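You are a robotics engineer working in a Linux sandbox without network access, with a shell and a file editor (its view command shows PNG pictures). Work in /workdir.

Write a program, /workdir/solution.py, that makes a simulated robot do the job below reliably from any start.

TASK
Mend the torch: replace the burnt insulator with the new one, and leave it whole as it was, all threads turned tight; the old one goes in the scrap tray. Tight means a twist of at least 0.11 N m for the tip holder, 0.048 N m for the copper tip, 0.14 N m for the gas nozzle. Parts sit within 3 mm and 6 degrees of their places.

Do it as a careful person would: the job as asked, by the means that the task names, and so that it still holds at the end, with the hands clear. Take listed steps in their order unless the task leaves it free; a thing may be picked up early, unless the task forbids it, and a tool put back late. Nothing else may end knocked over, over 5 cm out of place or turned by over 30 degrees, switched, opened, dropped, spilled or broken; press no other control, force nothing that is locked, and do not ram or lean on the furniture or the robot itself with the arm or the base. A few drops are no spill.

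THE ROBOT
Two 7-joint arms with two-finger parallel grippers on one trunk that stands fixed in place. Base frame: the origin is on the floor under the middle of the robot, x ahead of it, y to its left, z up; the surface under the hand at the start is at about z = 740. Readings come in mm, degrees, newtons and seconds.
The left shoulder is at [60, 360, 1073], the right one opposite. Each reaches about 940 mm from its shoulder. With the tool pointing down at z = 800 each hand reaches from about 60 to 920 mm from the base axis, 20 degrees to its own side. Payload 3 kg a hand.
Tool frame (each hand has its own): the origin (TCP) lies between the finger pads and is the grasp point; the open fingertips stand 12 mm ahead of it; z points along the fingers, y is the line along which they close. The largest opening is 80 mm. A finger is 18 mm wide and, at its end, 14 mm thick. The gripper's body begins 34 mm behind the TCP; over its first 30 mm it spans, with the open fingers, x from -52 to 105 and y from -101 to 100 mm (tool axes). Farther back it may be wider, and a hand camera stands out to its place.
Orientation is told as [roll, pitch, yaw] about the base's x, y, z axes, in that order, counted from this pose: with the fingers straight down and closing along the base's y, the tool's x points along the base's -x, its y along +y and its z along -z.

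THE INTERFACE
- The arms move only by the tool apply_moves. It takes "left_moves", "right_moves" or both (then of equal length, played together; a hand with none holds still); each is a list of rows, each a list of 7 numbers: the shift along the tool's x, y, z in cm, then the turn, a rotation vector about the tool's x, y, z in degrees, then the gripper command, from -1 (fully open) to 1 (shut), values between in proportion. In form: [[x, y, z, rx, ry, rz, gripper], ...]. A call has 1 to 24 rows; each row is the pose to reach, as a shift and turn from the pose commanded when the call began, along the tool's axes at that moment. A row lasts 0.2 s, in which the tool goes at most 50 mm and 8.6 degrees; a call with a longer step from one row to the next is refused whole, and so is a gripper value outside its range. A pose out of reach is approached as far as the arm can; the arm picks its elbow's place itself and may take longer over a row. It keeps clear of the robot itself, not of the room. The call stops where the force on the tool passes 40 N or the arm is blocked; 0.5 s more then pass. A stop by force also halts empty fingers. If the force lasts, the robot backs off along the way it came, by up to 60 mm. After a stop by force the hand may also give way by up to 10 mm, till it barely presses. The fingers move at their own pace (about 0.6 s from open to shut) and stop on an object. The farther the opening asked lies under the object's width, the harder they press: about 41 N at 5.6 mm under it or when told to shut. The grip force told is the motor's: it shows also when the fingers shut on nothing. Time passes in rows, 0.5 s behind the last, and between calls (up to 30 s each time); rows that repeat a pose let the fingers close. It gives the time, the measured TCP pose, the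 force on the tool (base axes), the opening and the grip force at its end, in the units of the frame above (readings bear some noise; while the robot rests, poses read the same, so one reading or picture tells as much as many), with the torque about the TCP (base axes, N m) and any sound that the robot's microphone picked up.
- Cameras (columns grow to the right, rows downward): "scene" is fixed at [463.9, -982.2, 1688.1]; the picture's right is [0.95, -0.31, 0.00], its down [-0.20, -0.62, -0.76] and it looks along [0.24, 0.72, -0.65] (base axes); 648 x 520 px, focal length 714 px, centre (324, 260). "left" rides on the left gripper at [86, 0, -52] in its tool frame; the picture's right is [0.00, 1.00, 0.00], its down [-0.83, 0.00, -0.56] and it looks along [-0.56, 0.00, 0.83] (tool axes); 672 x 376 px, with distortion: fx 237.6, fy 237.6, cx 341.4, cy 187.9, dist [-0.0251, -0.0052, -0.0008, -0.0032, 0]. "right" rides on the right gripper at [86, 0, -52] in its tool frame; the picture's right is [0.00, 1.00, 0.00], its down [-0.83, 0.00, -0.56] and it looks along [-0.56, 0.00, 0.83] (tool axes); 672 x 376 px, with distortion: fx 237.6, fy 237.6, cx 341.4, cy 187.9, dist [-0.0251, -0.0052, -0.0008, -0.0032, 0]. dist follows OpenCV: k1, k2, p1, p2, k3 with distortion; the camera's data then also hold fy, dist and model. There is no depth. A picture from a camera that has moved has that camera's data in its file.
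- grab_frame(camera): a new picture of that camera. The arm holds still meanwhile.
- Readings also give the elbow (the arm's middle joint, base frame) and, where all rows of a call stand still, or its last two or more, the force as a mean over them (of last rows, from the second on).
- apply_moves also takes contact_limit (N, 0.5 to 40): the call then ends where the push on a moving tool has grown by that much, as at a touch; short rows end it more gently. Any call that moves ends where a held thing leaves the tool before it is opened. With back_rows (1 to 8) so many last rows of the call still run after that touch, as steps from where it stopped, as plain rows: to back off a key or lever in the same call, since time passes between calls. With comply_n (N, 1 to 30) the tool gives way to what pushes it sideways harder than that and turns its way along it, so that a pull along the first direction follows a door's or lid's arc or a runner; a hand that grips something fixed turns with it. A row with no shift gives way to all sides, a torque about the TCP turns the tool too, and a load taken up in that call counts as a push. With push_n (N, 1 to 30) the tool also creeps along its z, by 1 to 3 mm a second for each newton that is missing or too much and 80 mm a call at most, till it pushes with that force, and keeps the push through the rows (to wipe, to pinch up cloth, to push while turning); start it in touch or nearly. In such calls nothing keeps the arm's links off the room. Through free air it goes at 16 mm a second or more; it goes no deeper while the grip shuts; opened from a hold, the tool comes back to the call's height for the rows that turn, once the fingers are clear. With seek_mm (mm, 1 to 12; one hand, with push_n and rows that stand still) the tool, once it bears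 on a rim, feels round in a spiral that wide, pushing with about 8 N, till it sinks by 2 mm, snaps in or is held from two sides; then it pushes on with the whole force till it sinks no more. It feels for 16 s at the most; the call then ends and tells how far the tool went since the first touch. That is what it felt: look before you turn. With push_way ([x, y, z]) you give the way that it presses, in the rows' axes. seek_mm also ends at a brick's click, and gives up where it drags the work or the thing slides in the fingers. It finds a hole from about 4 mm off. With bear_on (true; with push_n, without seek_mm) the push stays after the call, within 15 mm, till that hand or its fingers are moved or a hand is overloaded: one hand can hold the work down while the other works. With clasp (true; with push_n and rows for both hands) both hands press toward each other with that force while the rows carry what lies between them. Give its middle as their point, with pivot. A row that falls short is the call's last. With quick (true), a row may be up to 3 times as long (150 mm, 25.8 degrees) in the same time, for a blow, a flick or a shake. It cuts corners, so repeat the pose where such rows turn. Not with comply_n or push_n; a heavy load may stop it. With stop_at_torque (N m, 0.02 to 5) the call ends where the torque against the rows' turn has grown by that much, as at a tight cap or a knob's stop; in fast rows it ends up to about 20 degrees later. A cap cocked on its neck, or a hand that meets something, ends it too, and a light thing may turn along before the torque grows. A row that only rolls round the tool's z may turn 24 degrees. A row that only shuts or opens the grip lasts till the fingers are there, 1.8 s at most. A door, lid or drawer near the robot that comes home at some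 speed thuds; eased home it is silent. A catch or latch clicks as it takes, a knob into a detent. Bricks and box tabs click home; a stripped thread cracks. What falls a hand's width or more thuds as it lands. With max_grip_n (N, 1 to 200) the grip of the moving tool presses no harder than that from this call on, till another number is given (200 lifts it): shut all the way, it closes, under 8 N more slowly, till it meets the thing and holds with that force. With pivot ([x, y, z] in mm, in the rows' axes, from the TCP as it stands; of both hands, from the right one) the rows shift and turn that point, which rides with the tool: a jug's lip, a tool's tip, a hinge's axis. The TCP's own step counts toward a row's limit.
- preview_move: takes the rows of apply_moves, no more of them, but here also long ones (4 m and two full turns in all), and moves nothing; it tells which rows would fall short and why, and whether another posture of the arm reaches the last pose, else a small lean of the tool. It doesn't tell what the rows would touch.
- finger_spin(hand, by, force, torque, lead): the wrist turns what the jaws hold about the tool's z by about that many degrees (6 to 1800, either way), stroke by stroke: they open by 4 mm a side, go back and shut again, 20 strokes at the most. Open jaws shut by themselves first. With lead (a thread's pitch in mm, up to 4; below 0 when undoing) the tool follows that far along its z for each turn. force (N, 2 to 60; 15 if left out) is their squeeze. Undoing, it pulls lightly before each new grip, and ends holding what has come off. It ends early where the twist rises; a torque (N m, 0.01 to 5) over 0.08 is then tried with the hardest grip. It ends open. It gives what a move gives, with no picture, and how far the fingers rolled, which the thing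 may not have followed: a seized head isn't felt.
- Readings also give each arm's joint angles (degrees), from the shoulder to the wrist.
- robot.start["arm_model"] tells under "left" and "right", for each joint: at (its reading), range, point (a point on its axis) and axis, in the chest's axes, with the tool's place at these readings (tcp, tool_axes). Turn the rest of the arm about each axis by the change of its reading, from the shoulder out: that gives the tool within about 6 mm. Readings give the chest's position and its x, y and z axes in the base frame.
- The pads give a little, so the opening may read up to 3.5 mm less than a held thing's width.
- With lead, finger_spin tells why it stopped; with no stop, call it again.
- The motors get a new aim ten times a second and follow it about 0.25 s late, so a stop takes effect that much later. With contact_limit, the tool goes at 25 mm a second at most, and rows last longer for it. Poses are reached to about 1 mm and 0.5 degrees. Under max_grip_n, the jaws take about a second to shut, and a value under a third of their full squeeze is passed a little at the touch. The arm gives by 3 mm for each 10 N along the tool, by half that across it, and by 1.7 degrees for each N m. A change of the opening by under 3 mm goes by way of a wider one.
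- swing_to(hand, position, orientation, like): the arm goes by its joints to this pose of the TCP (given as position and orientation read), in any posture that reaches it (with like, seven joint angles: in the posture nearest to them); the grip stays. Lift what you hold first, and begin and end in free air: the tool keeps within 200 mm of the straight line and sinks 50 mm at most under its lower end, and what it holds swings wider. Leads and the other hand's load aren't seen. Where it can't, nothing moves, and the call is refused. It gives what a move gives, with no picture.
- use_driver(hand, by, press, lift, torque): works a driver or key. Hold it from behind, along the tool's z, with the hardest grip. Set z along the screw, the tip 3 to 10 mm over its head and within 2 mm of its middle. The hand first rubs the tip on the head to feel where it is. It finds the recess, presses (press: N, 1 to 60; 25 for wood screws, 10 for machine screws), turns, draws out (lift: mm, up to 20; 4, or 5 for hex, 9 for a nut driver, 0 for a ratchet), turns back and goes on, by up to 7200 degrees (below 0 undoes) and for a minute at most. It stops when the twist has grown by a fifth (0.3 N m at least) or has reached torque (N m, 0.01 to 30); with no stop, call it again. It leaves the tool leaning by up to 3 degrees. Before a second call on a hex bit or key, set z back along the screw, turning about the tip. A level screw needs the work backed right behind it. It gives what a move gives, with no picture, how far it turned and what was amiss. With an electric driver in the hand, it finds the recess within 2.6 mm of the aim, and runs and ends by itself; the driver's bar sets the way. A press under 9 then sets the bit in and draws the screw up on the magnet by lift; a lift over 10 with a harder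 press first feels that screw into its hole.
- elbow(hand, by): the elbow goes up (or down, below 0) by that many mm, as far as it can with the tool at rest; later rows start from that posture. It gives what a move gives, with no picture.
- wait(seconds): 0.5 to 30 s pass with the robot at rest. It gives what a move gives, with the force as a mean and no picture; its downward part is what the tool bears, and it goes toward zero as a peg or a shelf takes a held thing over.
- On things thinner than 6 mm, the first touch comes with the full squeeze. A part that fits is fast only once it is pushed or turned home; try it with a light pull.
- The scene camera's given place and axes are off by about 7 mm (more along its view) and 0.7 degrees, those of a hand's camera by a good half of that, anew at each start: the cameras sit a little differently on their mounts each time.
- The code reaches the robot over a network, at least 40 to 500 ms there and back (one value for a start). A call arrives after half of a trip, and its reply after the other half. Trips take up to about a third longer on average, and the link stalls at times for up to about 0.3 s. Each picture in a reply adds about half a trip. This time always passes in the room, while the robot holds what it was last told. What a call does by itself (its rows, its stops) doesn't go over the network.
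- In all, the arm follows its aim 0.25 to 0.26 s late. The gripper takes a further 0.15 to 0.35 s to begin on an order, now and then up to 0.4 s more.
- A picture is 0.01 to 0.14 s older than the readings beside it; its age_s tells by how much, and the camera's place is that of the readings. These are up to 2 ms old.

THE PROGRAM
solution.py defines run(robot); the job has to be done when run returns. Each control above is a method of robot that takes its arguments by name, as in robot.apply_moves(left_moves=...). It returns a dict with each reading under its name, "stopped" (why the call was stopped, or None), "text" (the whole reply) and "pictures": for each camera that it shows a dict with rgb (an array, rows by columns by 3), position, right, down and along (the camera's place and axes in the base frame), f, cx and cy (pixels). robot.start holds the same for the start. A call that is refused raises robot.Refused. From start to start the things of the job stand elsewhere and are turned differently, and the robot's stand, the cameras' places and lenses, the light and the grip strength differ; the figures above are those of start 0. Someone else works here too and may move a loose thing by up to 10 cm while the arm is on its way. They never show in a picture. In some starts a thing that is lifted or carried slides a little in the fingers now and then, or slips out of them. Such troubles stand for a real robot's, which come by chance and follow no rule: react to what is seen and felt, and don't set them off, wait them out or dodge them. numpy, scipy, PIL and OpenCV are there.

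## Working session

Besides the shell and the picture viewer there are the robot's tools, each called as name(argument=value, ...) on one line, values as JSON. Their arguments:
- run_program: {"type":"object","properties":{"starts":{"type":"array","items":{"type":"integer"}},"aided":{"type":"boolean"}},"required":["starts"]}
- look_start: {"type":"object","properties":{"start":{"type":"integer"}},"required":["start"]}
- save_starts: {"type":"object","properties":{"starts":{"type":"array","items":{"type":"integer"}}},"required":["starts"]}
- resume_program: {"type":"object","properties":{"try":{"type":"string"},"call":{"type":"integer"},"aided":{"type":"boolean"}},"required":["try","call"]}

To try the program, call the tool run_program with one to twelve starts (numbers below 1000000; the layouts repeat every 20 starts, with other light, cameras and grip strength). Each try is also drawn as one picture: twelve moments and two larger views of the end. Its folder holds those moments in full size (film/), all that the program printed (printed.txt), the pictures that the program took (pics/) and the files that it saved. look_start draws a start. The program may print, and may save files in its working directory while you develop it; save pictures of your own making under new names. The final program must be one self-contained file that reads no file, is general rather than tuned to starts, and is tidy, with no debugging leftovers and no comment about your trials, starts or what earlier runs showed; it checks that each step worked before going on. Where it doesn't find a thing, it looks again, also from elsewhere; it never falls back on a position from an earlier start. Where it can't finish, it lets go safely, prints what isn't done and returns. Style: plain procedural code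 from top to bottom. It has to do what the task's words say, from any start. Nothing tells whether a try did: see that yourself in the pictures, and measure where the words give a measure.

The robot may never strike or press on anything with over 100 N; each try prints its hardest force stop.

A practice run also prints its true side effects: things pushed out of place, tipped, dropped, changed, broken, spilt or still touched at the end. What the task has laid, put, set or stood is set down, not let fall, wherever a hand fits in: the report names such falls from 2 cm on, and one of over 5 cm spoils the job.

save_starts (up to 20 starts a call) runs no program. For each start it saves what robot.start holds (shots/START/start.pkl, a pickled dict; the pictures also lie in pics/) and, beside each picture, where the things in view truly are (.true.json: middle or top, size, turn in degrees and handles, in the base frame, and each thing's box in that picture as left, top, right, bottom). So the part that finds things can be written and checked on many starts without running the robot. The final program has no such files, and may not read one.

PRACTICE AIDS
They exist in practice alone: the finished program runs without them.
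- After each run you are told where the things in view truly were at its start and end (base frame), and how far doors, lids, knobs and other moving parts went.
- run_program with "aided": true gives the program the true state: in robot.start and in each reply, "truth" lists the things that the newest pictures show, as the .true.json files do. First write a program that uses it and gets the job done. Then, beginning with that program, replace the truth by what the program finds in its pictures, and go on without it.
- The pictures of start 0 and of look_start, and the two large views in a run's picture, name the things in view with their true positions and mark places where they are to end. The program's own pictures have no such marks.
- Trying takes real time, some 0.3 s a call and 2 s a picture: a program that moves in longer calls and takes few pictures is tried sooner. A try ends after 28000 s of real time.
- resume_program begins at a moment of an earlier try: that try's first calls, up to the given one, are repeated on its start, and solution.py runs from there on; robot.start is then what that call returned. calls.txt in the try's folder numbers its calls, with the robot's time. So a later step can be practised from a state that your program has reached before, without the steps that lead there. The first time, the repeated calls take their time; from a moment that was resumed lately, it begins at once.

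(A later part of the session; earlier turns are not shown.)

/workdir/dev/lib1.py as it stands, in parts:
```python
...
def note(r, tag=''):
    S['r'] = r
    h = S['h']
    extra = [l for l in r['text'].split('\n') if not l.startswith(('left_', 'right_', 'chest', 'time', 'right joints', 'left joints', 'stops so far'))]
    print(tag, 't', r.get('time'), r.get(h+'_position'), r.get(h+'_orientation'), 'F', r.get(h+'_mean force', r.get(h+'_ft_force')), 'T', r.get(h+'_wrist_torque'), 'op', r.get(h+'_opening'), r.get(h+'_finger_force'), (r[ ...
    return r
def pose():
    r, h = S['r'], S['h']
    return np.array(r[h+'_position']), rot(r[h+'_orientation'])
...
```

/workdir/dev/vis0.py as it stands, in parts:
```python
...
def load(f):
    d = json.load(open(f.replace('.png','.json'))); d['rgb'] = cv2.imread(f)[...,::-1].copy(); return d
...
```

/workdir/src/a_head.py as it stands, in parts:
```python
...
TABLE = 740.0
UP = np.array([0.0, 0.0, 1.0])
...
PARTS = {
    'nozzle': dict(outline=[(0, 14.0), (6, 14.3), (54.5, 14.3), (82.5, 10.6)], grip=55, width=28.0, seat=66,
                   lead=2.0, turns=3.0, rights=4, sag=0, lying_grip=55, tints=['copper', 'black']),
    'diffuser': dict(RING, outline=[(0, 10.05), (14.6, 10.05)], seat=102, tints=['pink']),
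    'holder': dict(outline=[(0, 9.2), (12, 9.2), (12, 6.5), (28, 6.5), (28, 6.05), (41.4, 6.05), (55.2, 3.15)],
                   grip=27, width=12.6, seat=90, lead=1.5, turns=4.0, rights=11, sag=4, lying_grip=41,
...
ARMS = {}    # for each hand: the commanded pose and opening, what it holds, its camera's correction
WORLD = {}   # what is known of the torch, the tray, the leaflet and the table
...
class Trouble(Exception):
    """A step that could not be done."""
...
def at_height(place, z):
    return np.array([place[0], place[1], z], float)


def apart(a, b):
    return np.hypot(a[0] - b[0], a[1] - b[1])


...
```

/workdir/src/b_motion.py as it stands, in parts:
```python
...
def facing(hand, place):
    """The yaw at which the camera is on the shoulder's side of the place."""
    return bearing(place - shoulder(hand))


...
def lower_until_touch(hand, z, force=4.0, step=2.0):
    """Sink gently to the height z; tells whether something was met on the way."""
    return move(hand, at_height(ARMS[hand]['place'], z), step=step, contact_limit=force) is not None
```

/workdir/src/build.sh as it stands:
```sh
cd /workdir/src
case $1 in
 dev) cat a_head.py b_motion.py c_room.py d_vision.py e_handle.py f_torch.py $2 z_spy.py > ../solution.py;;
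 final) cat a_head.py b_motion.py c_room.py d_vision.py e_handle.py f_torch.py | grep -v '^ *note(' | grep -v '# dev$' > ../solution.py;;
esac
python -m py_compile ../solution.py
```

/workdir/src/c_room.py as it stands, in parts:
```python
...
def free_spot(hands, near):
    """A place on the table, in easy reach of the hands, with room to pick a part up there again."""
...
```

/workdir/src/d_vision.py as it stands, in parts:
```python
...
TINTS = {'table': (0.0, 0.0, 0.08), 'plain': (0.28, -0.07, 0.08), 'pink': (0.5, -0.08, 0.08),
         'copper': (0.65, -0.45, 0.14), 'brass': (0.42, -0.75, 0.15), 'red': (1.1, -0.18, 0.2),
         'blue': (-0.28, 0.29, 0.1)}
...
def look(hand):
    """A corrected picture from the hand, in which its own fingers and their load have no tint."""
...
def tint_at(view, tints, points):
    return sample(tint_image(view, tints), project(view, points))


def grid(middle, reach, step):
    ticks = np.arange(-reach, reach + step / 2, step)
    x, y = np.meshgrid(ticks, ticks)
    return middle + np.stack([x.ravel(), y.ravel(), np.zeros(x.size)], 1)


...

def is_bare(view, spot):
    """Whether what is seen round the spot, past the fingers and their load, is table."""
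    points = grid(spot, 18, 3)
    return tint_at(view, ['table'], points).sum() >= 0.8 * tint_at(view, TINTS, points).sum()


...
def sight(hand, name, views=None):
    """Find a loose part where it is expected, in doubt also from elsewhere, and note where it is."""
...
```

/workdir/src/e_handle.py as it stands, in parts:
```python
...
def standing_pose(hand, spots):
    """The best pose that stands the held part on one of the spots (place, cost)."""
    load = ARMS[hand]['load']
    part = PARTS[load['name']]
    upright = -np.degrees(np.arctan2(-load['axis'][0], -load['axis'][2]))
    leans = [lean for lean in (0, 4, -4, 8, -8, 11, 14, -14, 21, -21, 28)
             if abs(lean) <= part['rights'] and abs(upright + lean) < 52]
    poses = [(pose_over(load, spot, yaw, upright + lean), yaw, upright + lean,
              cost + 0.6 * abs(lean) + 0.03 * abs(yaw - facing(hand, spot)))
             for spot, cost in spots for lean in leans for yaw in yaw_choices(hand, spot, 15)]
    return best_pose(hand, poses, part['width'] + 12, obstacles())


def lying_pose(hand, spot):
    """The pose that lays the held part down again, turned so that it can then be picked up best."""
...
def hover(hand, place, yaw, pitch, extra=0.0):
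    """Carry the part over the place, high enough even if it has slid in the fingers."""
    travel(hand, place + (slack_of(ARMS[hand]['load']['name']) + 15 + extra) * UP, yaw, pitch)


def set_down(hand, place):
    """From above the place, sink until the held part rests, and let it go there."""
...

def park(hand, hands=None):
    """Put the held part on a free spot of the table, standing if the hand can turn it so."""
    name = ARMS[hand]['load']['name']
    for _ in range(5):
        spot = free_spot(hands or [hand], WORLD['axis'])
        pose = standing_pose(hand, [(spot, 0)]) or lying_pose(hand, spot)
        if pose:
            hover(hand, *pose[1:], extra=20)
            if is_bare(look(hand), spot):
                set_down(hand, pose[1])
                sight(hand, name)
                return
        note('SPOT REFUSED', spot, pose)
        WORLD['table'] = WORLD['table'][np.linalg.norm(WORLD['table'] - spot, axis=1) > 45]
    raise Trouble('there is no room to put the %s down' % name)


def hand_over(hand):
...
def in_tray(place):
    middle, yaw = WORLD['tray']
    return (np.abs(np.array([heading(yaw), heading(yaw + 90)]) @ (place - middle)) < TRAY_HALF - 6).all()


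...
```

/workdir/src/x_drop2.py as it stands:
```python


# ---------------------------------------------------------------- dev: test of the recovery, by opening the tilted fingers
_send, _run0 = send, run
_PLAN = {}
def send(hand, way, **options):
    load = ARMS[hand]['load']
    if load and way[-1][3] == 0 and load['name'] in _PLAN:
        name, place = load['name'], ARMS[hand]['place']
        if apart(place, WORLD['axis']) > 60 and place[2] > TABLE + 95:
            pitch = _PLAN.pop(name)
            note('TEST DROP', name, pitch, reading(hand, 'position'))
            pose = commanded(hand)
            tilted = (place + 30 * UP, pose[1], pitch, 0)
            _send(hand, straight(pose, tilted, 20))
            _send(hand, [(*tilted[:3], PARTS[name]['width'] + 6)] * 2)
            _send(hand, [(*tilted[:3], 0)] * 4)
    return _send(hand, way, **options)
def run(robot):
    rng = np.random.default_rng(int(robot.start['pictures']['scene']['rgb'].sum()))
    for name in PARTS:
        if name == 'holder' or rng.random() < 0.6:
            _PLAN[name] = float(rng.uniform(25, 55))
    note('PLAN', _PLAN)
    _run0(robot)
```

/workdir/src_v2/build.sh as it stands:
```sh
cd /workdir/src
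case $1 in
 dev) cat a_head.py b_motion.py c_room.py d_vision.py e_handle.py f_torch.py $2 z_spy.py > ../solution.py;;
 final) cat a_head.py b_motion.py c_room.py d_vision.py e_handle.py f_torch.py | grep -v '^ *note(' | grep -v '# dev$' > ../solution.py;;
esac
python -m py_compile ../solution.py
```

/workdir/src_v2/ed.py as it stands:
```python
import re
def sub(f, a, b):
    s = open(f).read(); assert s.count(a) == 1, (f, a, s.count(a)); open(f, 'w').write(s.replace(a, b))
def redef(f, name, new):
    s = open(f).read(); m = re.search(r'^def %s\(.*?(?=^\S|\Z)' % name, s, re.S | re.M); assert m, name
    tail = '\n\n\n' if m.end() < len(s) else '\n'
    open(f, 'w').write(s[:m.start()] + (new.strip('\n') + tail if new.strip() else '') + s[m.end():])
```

```bash
cd /workdir/src && cat > /tmp/e3.py <<'EOF'
from ed import *
redef('d_vision.py', 'is_bare', '''
def is_bare(view, spot):
    """Whether nothing but table is seen round the spot, past the fingers and their load."""
    return tint_at(view, TINTS.keys() - {'table'}, grid(spot, 18, 3)).mean() < 0.1
''')
sub('x_drop2.py', "if apart(place, WORLD['axis']) > 60 and place[2] > TABLE + 95:", "if apart(place, WORLD['axis']) > 60 and not in_tray(place) and 20 < place[2] - TABLE - PARTS[name]['grip'] < 100:")
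sub('x_drop2.py', "tilted = (place + 30 * UP, pose[1], pitch, 0)", "tilted = (at_height(place, TABLE + PARTS[name]['grip'] + 45), pose[1], pitch, 0)")
sub('x_drop2.py', "rng.uniform(25, 55)", "rng.uniform(30, 50)")
EOF
PYTHONPATH=. python /tmp/e3.py && bash build.sh dev x_drop2.py
```

```text
(no output)
```

run_program(starts=[46,48,50,51,54,55], aided=true)

```text
start 46: the program ran to its end; ended at 713 s after 383 calls; force stops 0; side effects: none; picture: runs/029_start46/film.png
truly, at the start (base frame, mm): new insulator middle [567.0, -151.0, 746.0], turned 29.0 degrees; gas nozzle middle [710.0, 0.0, 847.0], turned -90.0 degrees; scrap top [708.0, 74.0, 744.0], turned -166.0 degrees; scrap tray middle [708.0, 74.0, 755.0], turned -166.0 degrees
truly, at the end (base frame, mm): copper tip middle [710.0, 0.0, 870.0], turned 44.0 degrees; gas nozzle middle [710.0, 0.0, 847.0], turned -83.0 degrees; burnt insulator middle [708.0, 74.0, 750.0], turned -170.0 degrees; scrap top [708.0, 74.0, 744.0], turned -166.0 degrees
PLAN {'holder': 40.78287609282783}
TEST DROP holder 40.78287609282783 [ 418.8 -120.1  841.1]
Trouble: the holder slipped from the fingers
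SLID holder [ 0.6 -1.1  1.8] 0 pic 179
The torch is mended.

start 48: the program ran to its end; ended at 656 s after 348 calls; force stops 0; side effects: none; picture: runs/029_start48/film.png
truly, at the start (base frame, mm): new insulator middle [669.0, -237.0, 746.0], turned 54.0 degrees; gas nozzle middle [760.0, -100.0, 847.0], turned -90.0 degrees; scrap top [681.0, 12.0, 744.0], turned -153.0 degrees; scrap tray middle [681.0, 12.0, 755.0], turned -153.0 degrees
truly, at the end (base frame, mm): new insulator middle [760.0, -100.0, 824.0], turned 61.0 degrees; copper tip middle [760.0, -100.0, 870.0], turned 89.0 degrees; gas nozzle middle [760.0, -100.0, 847.0], turned -81.0 degrees; burnt insulator middle [685.0, 13.0, 750.0], turned -149.0 degrees; scrap top [681.0, 12.0, 744.0], turned -153.0 degrees
PLAN {'nozzle': 47.75260557513863, 'holder': 45.026453285016245, 'burnt insulator': 36.50465067548579}
SLID nozzle [0.7 0.2 3.3] 3 pic 49
SLID nozzle [ 0.5 -0.6  3.4] 3 pic 53
TEST DROP nozzle 47.75260557513863 [ 548.7 -149.5  869.9]
Trouble: the nozzle slipped from the fingers
TEST DROP holder 45.026453285016245 [ 548.7 -310.1  841.3]
Trouble: the holder slipped from the fingers
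SLID nozzle [ 0.8 -0.4  3. ] 0 pic 281
The torch is mended.

start 50: the program ran to its end; ended at 805 s after 424 calls; force stops 0; side effects: none; picture: runs/029_start50/film.png
truly, at the start (base frame, mm): new insulator middle [554.0, -133.0, 746.0], turned 167.0 degrees; gas nozzle middle [660.0, -50.0, 847.0], turned -90.0 degrees; scrap top [700.0, 24.0, 744.0], turned -6.0 degrees; scrap tray middle [700.0, 24.0, 755.0], turned -6.0 degrees
truly, at the end (base frame, mm): new insulator middle [660.0, -50.0, 824.0], turned 51.0 degrees; copper tip middle [660.0, -50.0, 870.0], turned 40.0 degrees; gas nozzle middle [660.0, -50.0, 847.0], turned -104.0 degrees; burnt insulator middle [701.0, 22.0, 750.0], turned -22.0 degrees; scrap top [700.0, 24.0, 744.0], turned -6.0 degrees
PLAN {'nozzle': 39.029917578696946, 'holder': 49.201339863636406, 'new insulator': 31.51262413585605}
TEST DROP nozzle 39.029917578696946 [501.3   1.4 868.3]
Trouble: the nozzle slipped from the fingers
TEST DROP holder 49.201339863636406 [ 491.9 -258.5  843.9]
Trouble: the holder slipped from the fingers
TEST DROP new insulator 31.51262413585605 [ 553.4 -133.3  777.3]
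Trouble: the new insulator slipped from the fingers
MOVED new insulator [-6.2 -3.1 10.1]
The torch is mended.

start 51: the program ran to its end; ended at 655 s after 344 calls; force stops 0; side effects: none; picture: runs/029_start51/film.png
truly, at the start (base frame, mm): new insulator middle [669.0, -184.0, 746.0], turned 126.0 degrees; gas nozzle middle [760.0, -50.0, 847.0], turned -90.0 degrees; scrap top [733.0, 47.0, 744.0], turned 87.0 degrees; scrap tray middle [733.0, 47.0, 755.0], turned 87.0 degrees
truly, at the end (base frame, mm): new insulator middle [759.0, -50.0, 824.0], turned 34.0 degrees; copper tip middle [760.0, -50.0, 870.0], turned 88.0 degrees; gas nozzle middle [760.0, -50.0, 847.0], turned -83.0 degrees; burnt insulator middle [733.0, 46.0, 750.0], turned -138.0 degrees; scrap top [733.0, 47.0, 744.0], turned 87.0 degrees
PLAN {'holder': 42.30279288771533, 'new insulator': 36.54426216048171}
SLID nozzle [ 1.  -0.1  2.1] 0 pic 53
TEST DROP holder 42.30279288771533 [ 539.6 -229.1  842.5]
Trouble: the holder slipped from the fingers
MOVED new insulator [-98.  -10.9   0. ]
TEST DROP new insulator 36.54426216048171 [ 570.6 -193.7  778.2]
Trouble: the new insulator slipped from the fingers
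The torch is mended.

start 54: the program ran to its end; ended at 653 s after 350 calls; force stops 0; side effects: none; picture: runs/029_start54/film.png
truly, at the start (base frame, mm): new insulator middle [523.0, 176.0, 746.0], turned -168.0 degrees; gas nozzle middle [660.0, 50.0, 847.0], turned -90.0 degrees; scrap top [630.0, 232.0, 744.0], turned -86.0 degrees; scrap tray middle [630.0, 232.0, 755.0], turned -86.0 degrees; leaflet middle [897.0, -28.0, 873.0], turned -76.0 degrees
truly, at the end (base frame, mm): copper tip middle [660.0, 50.0, 870.0], turned -84.0 degrees; gas nozzle middle [660.0, 50.0, 847.0], turned -94.0 degrees; burnt insulator middle [629.0, 231.0, 750.0], turned -80.0 degrees; scrap top [630.0, 232.0, 744.0], turned -86.0 degrees
PLAN {'holder': 30.457869499647504, 'burnt insulator': 37.877508821715146, 'new insulator': 36.8292830638714}
TEST DROP holder 30.457869499647504 [352.1 -48.8 841.9]
Trouble: the holder slipped from the fingers
TEST DROP new insulator 36.8292830638714 [523.1 176.1 779.2]
Trouble: the new insulator slipped from the fingers
MOVED new insulator [-6.2 -3.7 10.1]
SLID new insulator [0.1 0.9 0.7] 123 pic 164
SLID new insulator [0.4 0.2 0.2] 180 pic 178
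SLID new insulator [-0.2 -0.   0.2] 180 pic 182
SLID new insulator [ 1.  -0.1 -0.2] 180 pic 185
The torch is mended.

start 55: the program ran to its end; ended at 630 s after 330 calls; force stops 0; side effects: none; picture: runs/029_start55/film.png
truly, at the start (base frame, mm): new insulator middle [648.0, -36.0, 746.0], turned 90.0 degrees; gas nozzle middle [760.0, -100.0, 847.0], turned -90.0 degrees; scrap top [842.0, -73.0, 744.0], turned -123.0 degrees
truly, at the end (base frame, mm): new insulator middle [759.0, -100.0, 824.0], turned 87.0 degrees; copper tip middle [760.0, -100.0, 870.0], turned 93.0 degrees; gas nozzle middle [760.0, -100.0, 847.0], turned -86.0 degrees; burnt insulator middle [838.0, -74.0, 750.0], turned 66.0 degrees; scrap top [842.0, -73.0, 744.0], turned -123.0 degrees
PLAN {'diffuser': 40.00699667305504, 'holder': 38.087766935017754, 'burnt insulator': 30.08511811940838, 'new insulator': 45.80205238372825}
TEST DROP diffuser 40.00699667305504 [609.7  99.  802.7]
Trouble: row 1 steps farther than a row can; nothing moved
TEST DROP holder 38.087766935017754 [509.3 -18.6 842. ]
Trouble: the holder slipped from the fingers
TEST DROP new insulator 45.80205238372825 [647.8 -36.6 778.4]
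Trouble: row 1 steps farther than a row can; nothing moved
The torch is mended.
```

```bash
cd /workdir; for r in runs/029_*; do echo "== $r"; grep "^   #" $r/log.txt | grep -v "tray\|card score\|calibrate\|overview\|survey\| axis\|PLAN\|SLID" | cut -c6-80 | tr '\n' '|' | sed 's/  */ /g' | fold -w 220; echo; done; awk '/TEST DROP diffuser/{f=1} f{print; n++} n>12{exit}' runs/029_start55/log.txt | cut -c1-170
```

```text
== runs/029_start46
find new insulator [ 565.7 -156.4 745.8] 0.85| lying? [ 565.7 -156.4 745.8] None 0.85|nozzle off at 0.0|touch -0.3|find nozzle [520. -2. 781.2] 0.95|touch -0.3|find diffuser [418. 120. 747.3] 0.94|holder off at -0.5|TEST
 DROP holder 40.78287609282783 [ 418.8 -120.1 841.1]|Trouble: the holder slipped from the fingers|find holder [ 429.5 -105.4 767.6] 0.55| lying? [ 433.5 -101.4 749.2] 36 0.86|touch 0.0|find burnt insulator [710. 71. 745.
8] 0.94|find new insulator [ 566.8 -151.7 745.8] 0.95|new insulator high by 0.2|find holder [ 412.9 -115.7 767.6] 0.3| lying? [ 430.9 -101.7 749.2] 36 0.97|touch -0.2|find holder [ 532. -174. 767.6] 0.43| lying? [ 536. -
188. 749.2] 284 0.94|find holder [ 537.6 -193.6 767.6] 0.34| lying? [ 535.6 -187.6 749.2] 284 0.97|touch 1.1|find holder [ 532. -158. 767.6] 0.98|find holder [ 530.8 -158.5 767.6] 0.91|holder high by 0.4|holder turned 14
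53.1840996203387|find diffuser [418.4 119.7 747.3] 0.95|diffuser high by 14.7|diffuser after seek -0.1|find nozzle [520.9 -0.7 781.2] 0.94|nozzle high by 0.1|nozzle turned 1072.5840996203387|The torch is mended.|
== runs/029_start48
find new insulator [ 670.9 -238.2 745.8] 0.91|nozzle off at 0.0|TEST DROP nozzle 47.75260557513863 [ 548.7 -149.5 869.9]|Trouble: the nozzle slipped from the fingers|find nozzle [ 587.5 -130.3 781.2] 0.69| lying? [ 577.5
 -134.3 754.3] 27 0.86|touch -0.4|find diffuser [482. -18. 747.3] 0.95|holder off at -0.5|TEST DROP holder 45.026453285016245 [ 548.7 -310.1 841.3]|Trouble: the holder slipped from the fingers|find holder [ 588.1 -309.7 
767.6] 0.57| lying? [ 598.1 -309.7 749.2] 0 0.65|find holder [ 580.1 -311.7 767.6] 0.84| lying? [ 600.1 -311.7 749.2] 4 0.91|touch -0.5|find burnt insulator [689. 10. 745.8] 0.96|find new insulator [ 669.2 -236.4 745.8] 
0.96|new insulator high by 0.2|find holder [ 577.7 -310.8 767.6] 0.41| lying? [ 597.7 -310.8 749.2] 4 0.95|touch 33.6|find holder [ 595.5 -298.1 767.6] 0.98|find holder [ 592.8 -299.1 767.6] 0.92|holder high by 0.2|holde
r turned 1448.0712551275426|find diffuser [481.2 -19.2 747.3] 0.95|diffuser high by -0.3|find nozzle [ 578.4 -133.9 781.2] 0.24| lying? [ 578.4 -135.9 754.3] 27 0.85|touch 3.2|find nozzle [ 582. -178. 781.2] 0.95|find no
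zzle [ 580.3 -178.6 781.2] 0.92|nozzle high by 0.2|nozzle turned 1063.0712551275428|The torch is mended.|
== runs/029_start50
find new insulator [ 556.9 -134.5 745.8] 0.88|nozzle off at 0.0|TEST DROP nozzle 39.029917578696946 [501.3 1.4 868.3]|Trouble: the nozzle slipped from the fingers|find nozzle [498.4 -1.9 781.2] 0.59| lying? [518.4 18.1 7
54.3] 45 0.75|find nozzle [498.4 -1.9 781.2] 0.58| lying? [518.4 16.1 754.3] 45 0.86|touch 0.6|find diffuser [ 410. -130. 747.3] 0.96|holder off at -0.5|TEST DROP holder 49.201339863636406 [ 491.9 -258.5 843.9]|Trouble: 
the holder slipped from the fingers|find holder [ 536.5 -239.9 767.6] 0.69| lying? [ 544.5 -237.9 749.2] 20 0.74|find holder [ 526.5 -241.9 767.6] 0.84| lying? [ 544.5 -237.9 749.2] 16 0.91|touch 0.4|find burnt insulator
 [700. 24. 745.8] 0.98|find new insulator [ 552.3 -132.8 745.8] 0.96|TEST DROP new insulator 31.51262413585605 [ 553.4 -133.3 777.3]|Trouble: the new insulator slipped from the fingers|find new insulator [ 451.3 -231.4 7
45.8] 0.91|find new insulator [ 453.1 -229.3 745.8] 0.67| lying? [ 451.1 -231.3 750.1] 30 0.96|MOVED new insulator [-6.2 -3.1 10.1]|find new insulator [ 450.9 -228.4 745.8] 0.56| lying? [ 452.9 -230.4 750.1] 20 0.92|touc
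h -0.7|find new insulator [408. 122. 745.8] 0.93|find new insulator [409.8 123. 745.8] 0.95|new insulator high by 17.8|new insulator after seek -0.5|find holder [ 521.2 -238.5 767.6] 0.27| lying? [ 541.2 -236.5 749.2] 16
 0.97|touch -0.1|find holder [ 492. -266. 767.6] 0.41| lying? [ 492. -280. 749.2] 272 0.84|find holder [ 492.3 -286.4 767.6] 0.34| lying? [ 492.3 -278.4 749.2] 272 0.91|touch 0.9|find holder [ 490. -248. 767.6] 0.98|find
 holder [ 491. -248.4 767.6] 0.93|holder high by 0.2|holder turned 1447.1937344121002|find diffuser [ 409.6 -129.6 747.3] 0.96|diffuser high by 14.7|diffuser after seek -0.4|find nozzle [494.9 -5.2 781.2] 0.21| lying? [5
18.9 16.8 754.3] 45 0.88|touch 0.1|find nozzle [494. 10. 781.2] 0.35| lying? [502. 42. 754.3] 78 0.91|find nozzle [499.9 26.5 781.2] 0.19| lying? [501.9 40.5 754.3] 78 0.9|touch 0.3|find nozzle [502. 2. 781.2] 0.96|find 
nozzle [500.7 0.4 781.2] 0.92|nozzle high by -0.1|nozzle turned 1069.9937344121004|The torch is mended.|
== runs/029_start51
find new insulator [ 670.4 -183.1 745.8] 0.91|nozzle off at 0.0|touch 1.6|find nozzle [560. -70. 781.2] 0.95|touch -0.7|find diffuser [550. 90. 747.3] 0.95|holder off at -0.5|TEST DROP holder 42.30279288771533 [ 539.6 -2
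29.1 842.5]|Trouble: the holder slipped from the fingers|find holder [ 548.1 -234.1 767.6] 0.64| lying? [ 554.1 -232.1 749.2] 16 0.79|touch 1.2|find burnt insulator [737. 44. 745.8] 0.98|find new insulator [ 669.1 -184.4
 745.8] 0.48| lying? [ 669.1 -184.4 745.8] None 0.48|find new insulator [ 573.1 -192.4 745.8] 0.85| lying? [ 573.1 -192.4 745.8] None 0.85|MOVED new insulator [-98. -10.9 0. ]|find new insulator [ 571.1 -193.4 745.8] 0.9
6|TEST DROP new insulator 36.54426216048171 [ 570.6 -193.7 778.2]|Trouble: the new insulator slipped from the fingers|find new insulator [ 592.7 -187.9 745.8] 0.89|find new insulator [ 593.5 -189.1 745.8] 0.95|new insula
tor high by -0.3|find holder [ 551.8 -233.2 767.6] 0.4| lying? [ 553.8 -235.2 749.2] 12 0.96|touch 18.0|find holder [ 589.4 -216.1 767.6] 0.98|find holder [ 588.7 -216. 767.6] 0.92|holder high by 0.2|holder turned 1452.9
682805557275|find diffuser [550.3 90. 747.3] 0.95|diffuser high by 14.9|diffuser after seek 0.0|find nozzle [560.1 -69.1 781.2] 0.95|nozzle high by 0.0|nozzle turned 1069.7682805557272|The torch is mended.|
== runs/029_start54
find new insulator [523.4 175.4 745.8] 0.87| lying? [523.4 175.4 745.8] None 0.87|nozzle off at 0.0|touch 0.2|find nozzle [480. 40. 781.2] 0.97|touch 0.2|find diffuser [ 480. -120. 747.3] 0.94|holder off at 0.0|TEST DROP
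 holder 30.457869499647504 [352.1 -48.8 841.9]|Trouble: the holder slipped from the fingers|find holder [357. -72. 767.6] 0.7| lying? [357. -74. 749.2] 296 0.97|touch -0.4|find burnt insulator [632. 229. 745.8] 0.92|find
 new insulator [523.8 175.5 745.8] 0.97|TEST DROP new insulator 36.8292830638714 [523.1 176.1 779.2]|Trouble: the new insulator slipped from the fingers|find new insulator [455. 93.7 745.8] 0.66| lying? [455. 95.7 750.1]
 60 0.76|find new insulator [459. 91.7 745.8] 0.81| lying? [459. 91.7 745.8] None 0.81|find new insulator [452.6 94.6 745.8] 0.65| lying? [454.6 96.6 750.1] 60 0.94|MOVED new insulator [-6.2 -3.7 10.1]|find new insulator
 [452.5 96.9 745.8] 0.57| lying? [456.5 94.9 750.1] 60 0.86|touch 0.2|find new insulator [456. 198. 745.8] 0.96|find new insulator [454.8 198.6 745.8] 0.95|new insulator high by -0.2|find holder [362.4 -83.3 767.6] 0.36|
 lying? [356.4 -73.3 749.2] 296 0.95|touch -0.3|find holder [454. 198. 767.6] 0.99|find holder [450.1 201.1 767.6] 0.92|holder high by -0.8|holder turned 1449.3633065269194|find diffuser [ 481.3 -119.3 747.3] 0.93|diffus
er high by -0.2|find nozzle [480. 39.5 781.2] 0.95|nozzle high by 17.6|nozzle after seek -0.2|nozzle turned 1066.9633065269193|The torch is mended.|
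== runs/029_start55
find new insulator [647.4 -36.6 745.8] 0.9|nozzle off at 0.0|touch 0.4|find nozzle [ 578. -160. 781.2] 0.95|TEST DROP diffuser 40.00699667305504 [609.7 99. 802.7]|Trouble: row 1 steps farther than a row can; nothing move
d|touch 0.2|find diffuser [610. 100. 747.3] 0.95|holder off at -0.5|TEST DROP holder 38.087766935017754 [509.3 -18.6 842. ]|Trouble: the holder slipped from the fingers|find holder [533.6 -3.6 767.6] 0.69| lying? [529.6 
-7.6 749.2] 44 0.96|touch -1.0|find burnt insulator [835. -74. 745.8] 0.99|find new insulator [649. -36.1 745.8] 0.95|TEST DROP new insulator 45.80205238372825 [647.8 -36.6 778.4]|Trouble: row 1 steps farther than a row 
can; nothing moved|touch -0.1|find new insulator [ 600. -320. 745.8] 0.95|find new insulator [ 599.7 -320. 745.8] 0.95|new insulator high by 0.1|find holder [529.7 -8.4 767.6] 0.36| lying? [529.7 -8.4 749.2] 44 0.92|touc
h 0.8|find holder [520. -10. 767.6] 0.98|find holder [520.8 -9.9 767.6] 0.92|holder high by 0.2|holder turned 1450.05607007882|find diffuser [610. 100.6 747.3] 0.95|diffuser high by 0.0|find nozzle [ 580. -159.4 781.2] 0
.93|nozzle high by 0.2|nozzle turned 1069.2560700788201|The torch is mended.|
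   # TEST DROP diffuser 40.00699667305504 [609.7  99.  802.7]
 68 153 r set_down<park<strip [609.1, 98.6, 800.7] [-0.2, 23.7, 45.0] F[-0.1, 1.6, -0.1] T0.00 op19.0/27  ['right hand out of reach, approached as far as the arm can: row
   # Trouble: row 1 steps farther than a row can; nothing moved
 69 155 r travel<hover<park [609.6, 99.9, 801.5] [0.3, 0.0, 44.8] F[-0.3, -0.3, -0.5] T0.03 op19.0/27  
 70 PIC right park<regroup | nins [648, -36, 746] y90 t0; gdif [610, 100, 794] y-65 t0; ctip [760, -100, 870] y-90 t0; gnoz [580, -159, 781] y-169 t0; stra [842, -73, 755
 71 157 r set_down<park<regroup [609.9, 100.6, 763.3] [0.3, 0.0, 44.8] F[0.5, 0.5, 0.1] T0.00 op19.0/27  
 72 160 r lower_until_touch<set_down<park [610.0, 100.7, 755.2] [0.3, 0.1, 44.8] F[-0.3, -0.3, 0.0] T-0.02 op19.0/27 row 10 : F changed by as much as was asked; the comma
   # touch 0.2
 73 161 r set_gap<let_go<set_down [610.0, 100.7, 755.2] [0.3, 0.1, 44.8] F[0.4, 0.7, 0.2] T0.02 op32.5/0  
 74 163 r let_go<set_down<park [609.9, 100.2, 795.2] [0.3, 0.0, 44.8] F[0.8, -0.7, 0.0] T-0.02 op32.5/0  
 75 PIC right sight<park<regroup | nins [648, -36, 746] y90 t0; gdif [610, 101, 747] y-65 t0; ctip [760, -100, 870] y-90 t0; gnoz [580, -159, 781] y-169 t0; stra [842, -7
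   # find diffuser [610.  100.  747.3] 0.95
 76 164 r travel<reach_onto_torch<unscrew [609.2, 99.1, 840.0] [0.3, 0.0, 44.8] F[-0.9, 0.2, -0.2] T-0.04 op32.5/0  
```

```bash
cd /workdir && grep -B9 -A6 "touch 33.6" runs/029_start48/log.txt | cut -c1-260; echo; grep -B9 -A6 "touch 18.0" runs/029_start51/log.txt | cut -c1-260
```

```text
153 324 r travel<pick_up<fetch [612.3, -311.2, 791.8] [0.2, 45.0, 2.5] F[0.6, -0.5, -0.4] T-0.03 op28.5/0  
154 326 r pick_up<fetch<take [612.2, -311.2, 757.0] [0.2, 45.1, 2.5] F[1.0, -0.4, 0.8] T0.00 op26.4/0  
155 328 r set_gap<pick_up<fetch [612.2, -311.2, 757.0] [0.2, 45.0, 2.5] F[0.3, -0.3, 0.2] T-0.01 op10.9/28  
156 330 r pick_up<fetch<take [612.2, -310.7, 813.1] [0.2, 45.0, 2.5] F[-0.8, 0.5, -0.2] T-0.01 op10.9/27  
157 PIC right pick_up<fetch<take | nins [760, -100, 824] y63 t0; gdif [481, -20, 747] y-65 t0; thol [584, -312, 804] y-172 t94; ctip [610, -311, 802] y-172 t94; gnoz [578, -135, 755] y118 t90; stra [681, 12, 755] y-153 t0
158 333 r travel<hover<park [587.6, -300.2, 858.4] [0.2, -38.2, 11.4] F[0.6, -0.5, -1.3] T-0.02 op10.9/27  
159 PIC right park<fetch<take | nins [760, -100, 824] y63 t0; thol [593, -299, 829] y11 t11; ctip [598, -298, 854] y11 t11; gnoz [578, -135, 755] y118 t90; bins [685, 13, 750] y-149 t0; stra [681, 12, 755] y-153 t0
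160 336 r set_down<park<fetch [587.8, -299.9, 825.9] [0.0, -38.0, 11.3] F[0.3, -0.5, -1.1] T-0.03 op10.9/27  ['right hand out of reach, approached as far as the arm can: row 9 (row 9: joint 6 at its end (1 is at the shoulder); short by 4.0 mm and 0.0 degrees)'
161 338 r lower_until_touch<set_down<park [590.0, -299.6, 816.8] [0.0, -37.3, 11.4] F[0.2, 0.5, -0.1] T-0.02 op10.9/27  ['right hand out of reach, approached as far as the arm can: row 11 (row 11: joint 6 at its end (1 is at the shoulder); short by 3.0 mm and 
   # touch 33.6
162 340 r set_gap<let_go<set_down [589.9, -299.7, 817.0] [-0.1, -37.3, 11.4] F[-0.3, -0.7, 1.1] T0.00 op24.8/0  
163 341 r let_go<set_down<park [589.5, -299.1, 870.4] [0.0, -37.3, 11.4] F[-0.5, 0.4, -0.7] T0.00 op24.8/0  
164 PIC right sight<park<fetch | nins [760, -100, 824] y63 t0; thol [592, -299, 754] y11 t0; ctip [592, -299, 780] y11 t0; gnoz [578, -135, 755] y118 t90; bins [685, 13, 750] y-149 t0; stra [681, 12, 755] y-153 t0
   # find holder [ 595.5 -298.1  767.6] 0.98
165 344 r travel<look_from_side<pick_up [595.0, -301.0, 840.4] [0.4, -0.2, 96.9] F[0.2, 0.4, 0.3] T0.02 op60.0/0  
166 PIC right look_from_side<pick_up<fetch | nins [760, -100, 824] y63 t0; gdif [481, -20, 747] y-65 t0; thol [592, -299, 754] y11 t0; ctip [592, -299, 780] y11 t0; gnoz [578, -135, 755] y118 t90; bins [685, 13, 750] y-149 t0; stra [681, 12, 755] y-153 t0

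172 354 r settle<pick_up<fetch [566.0, -230.7, 758.5] [0.0, 45.1, 14.7] F[1.3, 0.3, 0.4] T-0.01 op26.9/0  
173 355 r settle<pick_up<fetch [566.4, -230.7, 757.7] [0.0, 45.2, 14.7] F[-0.2, -0.4, -0.1] T0.00 op26.9/0  
174 356 r set_gap<pick_up<fetch [566.4, -230.8, 757.8] [0.0, 45.1, 14.7] F[-0.5, -0.1, 0.3] T-0.01 op10.8/30  
175 358 r pick_up<fetch<take [566.5, -231.3, 812.8] [0.0, 45.1, 14.7] F[-1.0, -0.6, -0.8] T-0.01 op10.8/29  
176 PIC right pick_up<fetch<take | nins [759, -50, 824] y35 t0; thol [540, -238, 804] y-166 t94; ctip [565, -232, 802] y-166 t94; gnoz [560, -69, 781] y-168 t0; stra [733, 47, 755] y87 t0
177 361 r travel<hover<park [586.4, -219.8, 857.6] [0.0, -37.8, 19.8] F[-0.1, -0.4, -0.4] T0.02 op10.7/29  
178 PIC right park<fetch<take | nins [759, -50, 824] y35 t0; gdif [550, 90, 747] y-56 t0; thol [592, -218, 829] y20 t11; ctip [597, -216, 854] y20 t11; gnoz [560, -69, 781] y-168 t0; stra [733, 47, 755] y87 t0
179 365 r set_down<park<fetch [587.6, -219.4, 810.0] [0.0, -37.9, 19.8] F[0.7, -0.8, -1.0] T0.00 op10.7/29  ['right hand out of reach, approached as far as the arm can: row 13 (row 13: joint 6 at its end (1 is at the shoulder); short by 4.0 mm and 0.0 degrees)
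180 368 r lower_until_touch<set_down<park [588.4, -220.5, 800.6] [0.2, -37.1, 19.7] F[0.2, -0.1, 0.5] T0.01 op10.7/30  ['right hand out of reach, approached as far as the arm can: row 11 (row 11: joint 6 at its end (1 is at the shoulder); short by 3.0 mm and 1
   # touch 18.0
181 369 r set_gap<let_go<set_down [588.4, -220.5, 800.6] [0.2, -37.1, 19.7] F[-0.4, -0.2, 0.5] T-0.01 op25.0/0  
182 371 r let_go<set_down<park [589.3, -221.2, 854.8] [0.2, -37.1, 19.7] F[0.3, -1.0, -0.4] T0.01 op25.0/0  
183 PIC right sight<park<fetch | nins [759, -50, 824] y35 t0; gdif [550, 90, 747] y-56 t0; thol [588, -217, 754] y13 t0; ctip [588, -217, 780] y13 t0; gnoz [560, -69, 781] y-168 t0; stra [733, 47, 755] y87 t0
   # find holder [ 589.4 -216.1  767.6] 0.98
184 374 r travel<look_from_side<pick_up [589.1, -214.8, 839.3] [0.1, 0.1, 105.2] F[0.3, 0.1, 1.0] T-0.01 op59.9/0  
185 PIC right look_from_side<pick_up<fetch | nins [759, -50, 824] y35 t0; gdif [550, 90, 747] y-56 t0; thol [588, -217, 754] y13 t0; ctip [588, -217, 780] y13 t0; gnoz [560, -69, 781] y-168 t0; bins [733, 46, 750] y-138 t0; stra [733, 47, 755] y87 t0
```

```bash
cd /workdir && grep -H "out of reach, appr" runs/02[3-9]_*/log.txt | sed -E 's/F\[.*out of reach, approached as far as the arm can//' | cut -c6-200; python - <<'EOF'
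import pickle
d=pickle.load(open('/workdir/shots/0/start.pkl','rb'))
for j in d['arm_model']['right']['joints'] if 'joints' in d['arm_model']['right'] else [d['arm_model']['right']]: print(j)
EOF
grep -B6 "touch 1.1" runs/029_start46/log.txt | cut -c1-150;  grep -B5 "touch 0.[89]" runs/029_start5[05]/log.txt | cut -c1-150
```

```text
024_start12/log.txt:157 375 l travel<tighten_holder [599.6, 47.7, 931.2] [-0.1, -9.8, 127.5] : row 9 (row 9: joint 2, 7 at its end (1 is at the shoulder); short by 1.0 mm and 4.0 degrees)']
027_start45/log.txt:367 694 r lower_until_touch<set_down<park [580.9, -68.5, 797.4] [-0.1, -40.8, 34.3] : row 9 (row 9: joint 6 at its end (1 is at the shoulder); short by 3.0 mm and 0.0 degrees)
028_start53/log.txt: 52 124 r travel<hover<park [599.9, 50.3, 1031.7] [0.0, 27.4, 42.5] : row 4 (row 4: the arm is stretched; short by 3.0 mm and 3.0 degrees)']
028_start53/log.txt: 53 125 r travel<hover<park [598.9, 49.3, 1031.9] [0.0, 27.9, 42.0] : row 1 (row 1: the arm is stretched; short by 3.0 mm and 3.0 degrees)', 'heard: thud']
028_start53/log.txt: 54 126 r travel<hover<park [598.9, 49.3, 1031.8] [0.0, 27.9, 42.0] : row 1 (row 1: the arm is stretched; short by 3.0 mm and 3.0 degrees)']
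029_start48/log.txt:160 336 r set_down<park<fetch [587.8, -299.9, 825.9] [0.0, -38.0, 11.3] : row 9 (row 9: joint 6 at its end (1 is at the shoulder); short by 4.0 mm and 0.0 degrees)']
029_start48/log.txt:161 338 r lower_until_touch<set_down<park [590.0, -299.6, 816.8] [0.0, -37.3, 11.4] : row 11 (row 11: joint 6 at its end (1 is at the shoulder); short by 3.0 mm and 1.0 degree
029_start51/log.txt:179 365 r set_down<park<fetch [587.6, -219.4, 810.0] [0.0, -37.9, 19.8] : row 13 (row 13: joint 6 at its end (1 is at the shoulder); short by 4.0 mm and 0.0 degrees)']
029_start51/log.txt:180 368 r lower_until_touch<set_down<park [588.4, -220.5, 800.6] [0.2, -37.1, 19.7] : row 11 (row 11: joint 6 at its end (1 is at the shoulder); short by 3.0 mm and 1.0 degree
029_start55/log.txt: 68 153 r set_down<park<strip [609.1, 98.6, 800.7] [-0.2, 23.7, 45.0] : row 4 (row 4: the arm is stretched; short by 1.0 mm and 3.0 degrees)']
029_start55/log.txt:138 295 r travel<hover<slide_on [647.9, -36.2, 795.6] [0.4, 34.7, 28.8] : row 5 (row 5: the arm is stretched; short by 2.0 mm and 3.0 degrees)']
{'at': [0.99, -24.46, 4.31, 129.11, 1.84, 75.29, 4.45], 'range': [[-164.0, 164.0], [-99.0, 99.0], [-164.0, 164.0], [6.0, 174.0], [-164.0, 164.0], [-33.0, 179.0], [-209.0, 119.0]], 'point': [[60.0, -360.0, 0.0], [60.0, -360.0, 0.0], [-70.8, -362.3, 287.6], [4.0, -354.8, 321.7], [394.9, -321.7, 304.0], [394.9, -321.7, 304.0], [482.7, -314.9, 197.0]], 'axis': [[0.0, 0.0, 1.0], [-0.0173, 0.9999, 0.0], [-0.414, -0.0072, 0.9103], [-0.0856, 0.9958, -0.0311], [0.9643, 0.0749, -0.2539], [-0.0775, 0.997, 0.0], [0.0001, 0.0, -1.0]], 'slides': [False, False, False, False, False, False, False], 'tcp': [482.7, -314.9, 97.0], 'tool_axes': [[-1.0, 0.0, -0.0001], [0.0, 1.0, 0.0], [0.0001, 0.0, -1.0]]}
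177 PIC right pick_up<fetch<take | nins [710, 0, 824] y35 t0; thol [533, -174, 804] y-169 t94; ctip [539, -199, 803] y-169 t94; gnoz [521, -1, 781] y-
178 378 r travel<hover<park [527.0, -160.2, 859.1] [0.1, -38.0, 28.1] F[0.5, -0.3, 0.2] T0.01 op11.2/28  
179 PIC right park<fetch<take | nins [710, 0, 824] y35 t0; gdif [419, 120, 747] y-61 t0; thol [533, -158, 830] y-33 t11; ctip [537, -155, 855] y-33 t1
   # SLID holder [ 0.6 -1.1  1.8] 0 pic 179
180 382 r set_down<park<fetch [527.0, -161.8, 790.8] [0.2, -37.9, 28.0] F[-0.4, -0.3, -0.1] T-0.04 op11.2/28  
181 384 r lower_until_touch<set_down<park [527.4, -160.9, 783.9] [0.2, -37.9, 28.0] F[-1.2, -0.3, -0.4] T-0.02 op11.2/28 row 9 : F changed by as much 
   # touch 1.1
runs/029_start50/log.txt-216 PIC right pick_up<fetch<take | nins [660, -51, 824] y53 t0; gdif [410, -129, 747] y-78 t0; thol [491, -264, 803] y-180 t9
runs/029_start50/log.txt-217 435 r travel<hover<park [487.0, -251.2, 860.1] [0.2, -38.0, 19.4] F[0.7, -0.3, -0.6] T0.03 op11.0/30  
runs/029_start50/log.txt-218 PIC right park<fetch<take | nins [660, -51, 824] y53 t0; gdif [410, -129, 747] y-78 t0; thol [492, -250, 830] y-42 t11; c
runs/029_start50/log.txt-219 440 r set_down<park<fetch [487.7, -251.0, 792.3] [0.2, -37.9, 19.3] F[0.4, -0.6, -0.2] T-0.03 op11.0/30  
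runs/029_start50/log.txt-220 442 r lower_until_touch<set_down<park [487.7, -250.8, 784.8] [0.2, -37.9, 19.3] F[-0.1, -0.3, -0.7] T0.02 op11.0/30 row 8
runs/029_start50/log.txt:   # touch 0.9
--
runs/029_start55/log.txt-176 PIC right pick_up<fetch<take | nins [759, -100, 824] y88 t0; thol [519, -19, 804] y-125 t94; ctip [538, -2, 802] y-125 t9
runs/029_start55/log.txt-177 355 r travel<hover<park [518.0, -10.6, 858.5] [-0.3, -37.8, 42.3] F[-0.3, -0.3, -0.7] T-0.01 op10.9/28  
runs/029_start55/log.txt-178 PIC right park<fetch<take | nins [759, -100, 824] y88 t0; gdif [610, 101, 747] y-65 t0; thol [521, -7, 829] y41 t11; ctip
runs/029_start55/log.txt-179 360 r set_down<park<fetch [518.7, -11.3, 791.0] [-0.3, -37.8, 42.3] F[-0.1, 1.0, -0.9] T-0.04 op10.9/27  
runs/029_start55/log.txt-180 362 r lower_until_touch<set_down<park [518.8, -10.6, 784.3] [-0.3, -37.8, 42.3] F[0.8, 0.2, 0.1] T0.04 op10.9/27 row 9 : 
runs/029_start55/log.txt:   # touch 0.8
```

```bash
cd /workdir/src && cat > /tmp/e4.py <<'EOF'
from ed import *
sub('b_motion.py', "step=step, contact_limit=force) is not None", "step=step, contact_limit=force) not in (None, 'out of reach')")
redef('e_handle.py', 'park', '''
def park(hand, hands=None):
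    """Put the held part on a free spot of the table, standing if the hand can turn it so; no spot is tried twice."""
    name = ARMS[hand]['load']['name']
    for _ in range(5):
        spot = free_spot(hands or [hand], WORLD['axis'])
        WORLD['table'] = WORLD['table'][np.linalg.norm(WORLD['table'] - spot, axis=1) > 35]
        pose = standing_pose(hand, [(spot, 0)]) or lying_pose(hand, spot)
        if pose:
            hover(hand, *pose[1:], extra=20)
            if is_bare(look(hand), spot):
                set_down(hand, pose[1])
                sight(hand, name)
                return
        note('SPOT REFUSED', spot, pose)
    raise Trouble('there is no room to put the %s down' % name)
''')
sub('e_handle.py', """              cost + 0.6 * abs(lean) + 0.03 * abs(yaw - facing(hand, spot)))""", """              cost + 0.6 * abs(lean) + 0.03 * abs(yaw - facing(hand, spot)))""")
EOF
PYTHONPATH=. python /tmp/e4.py && bash build.sh dev
```

```text
(no output)
```

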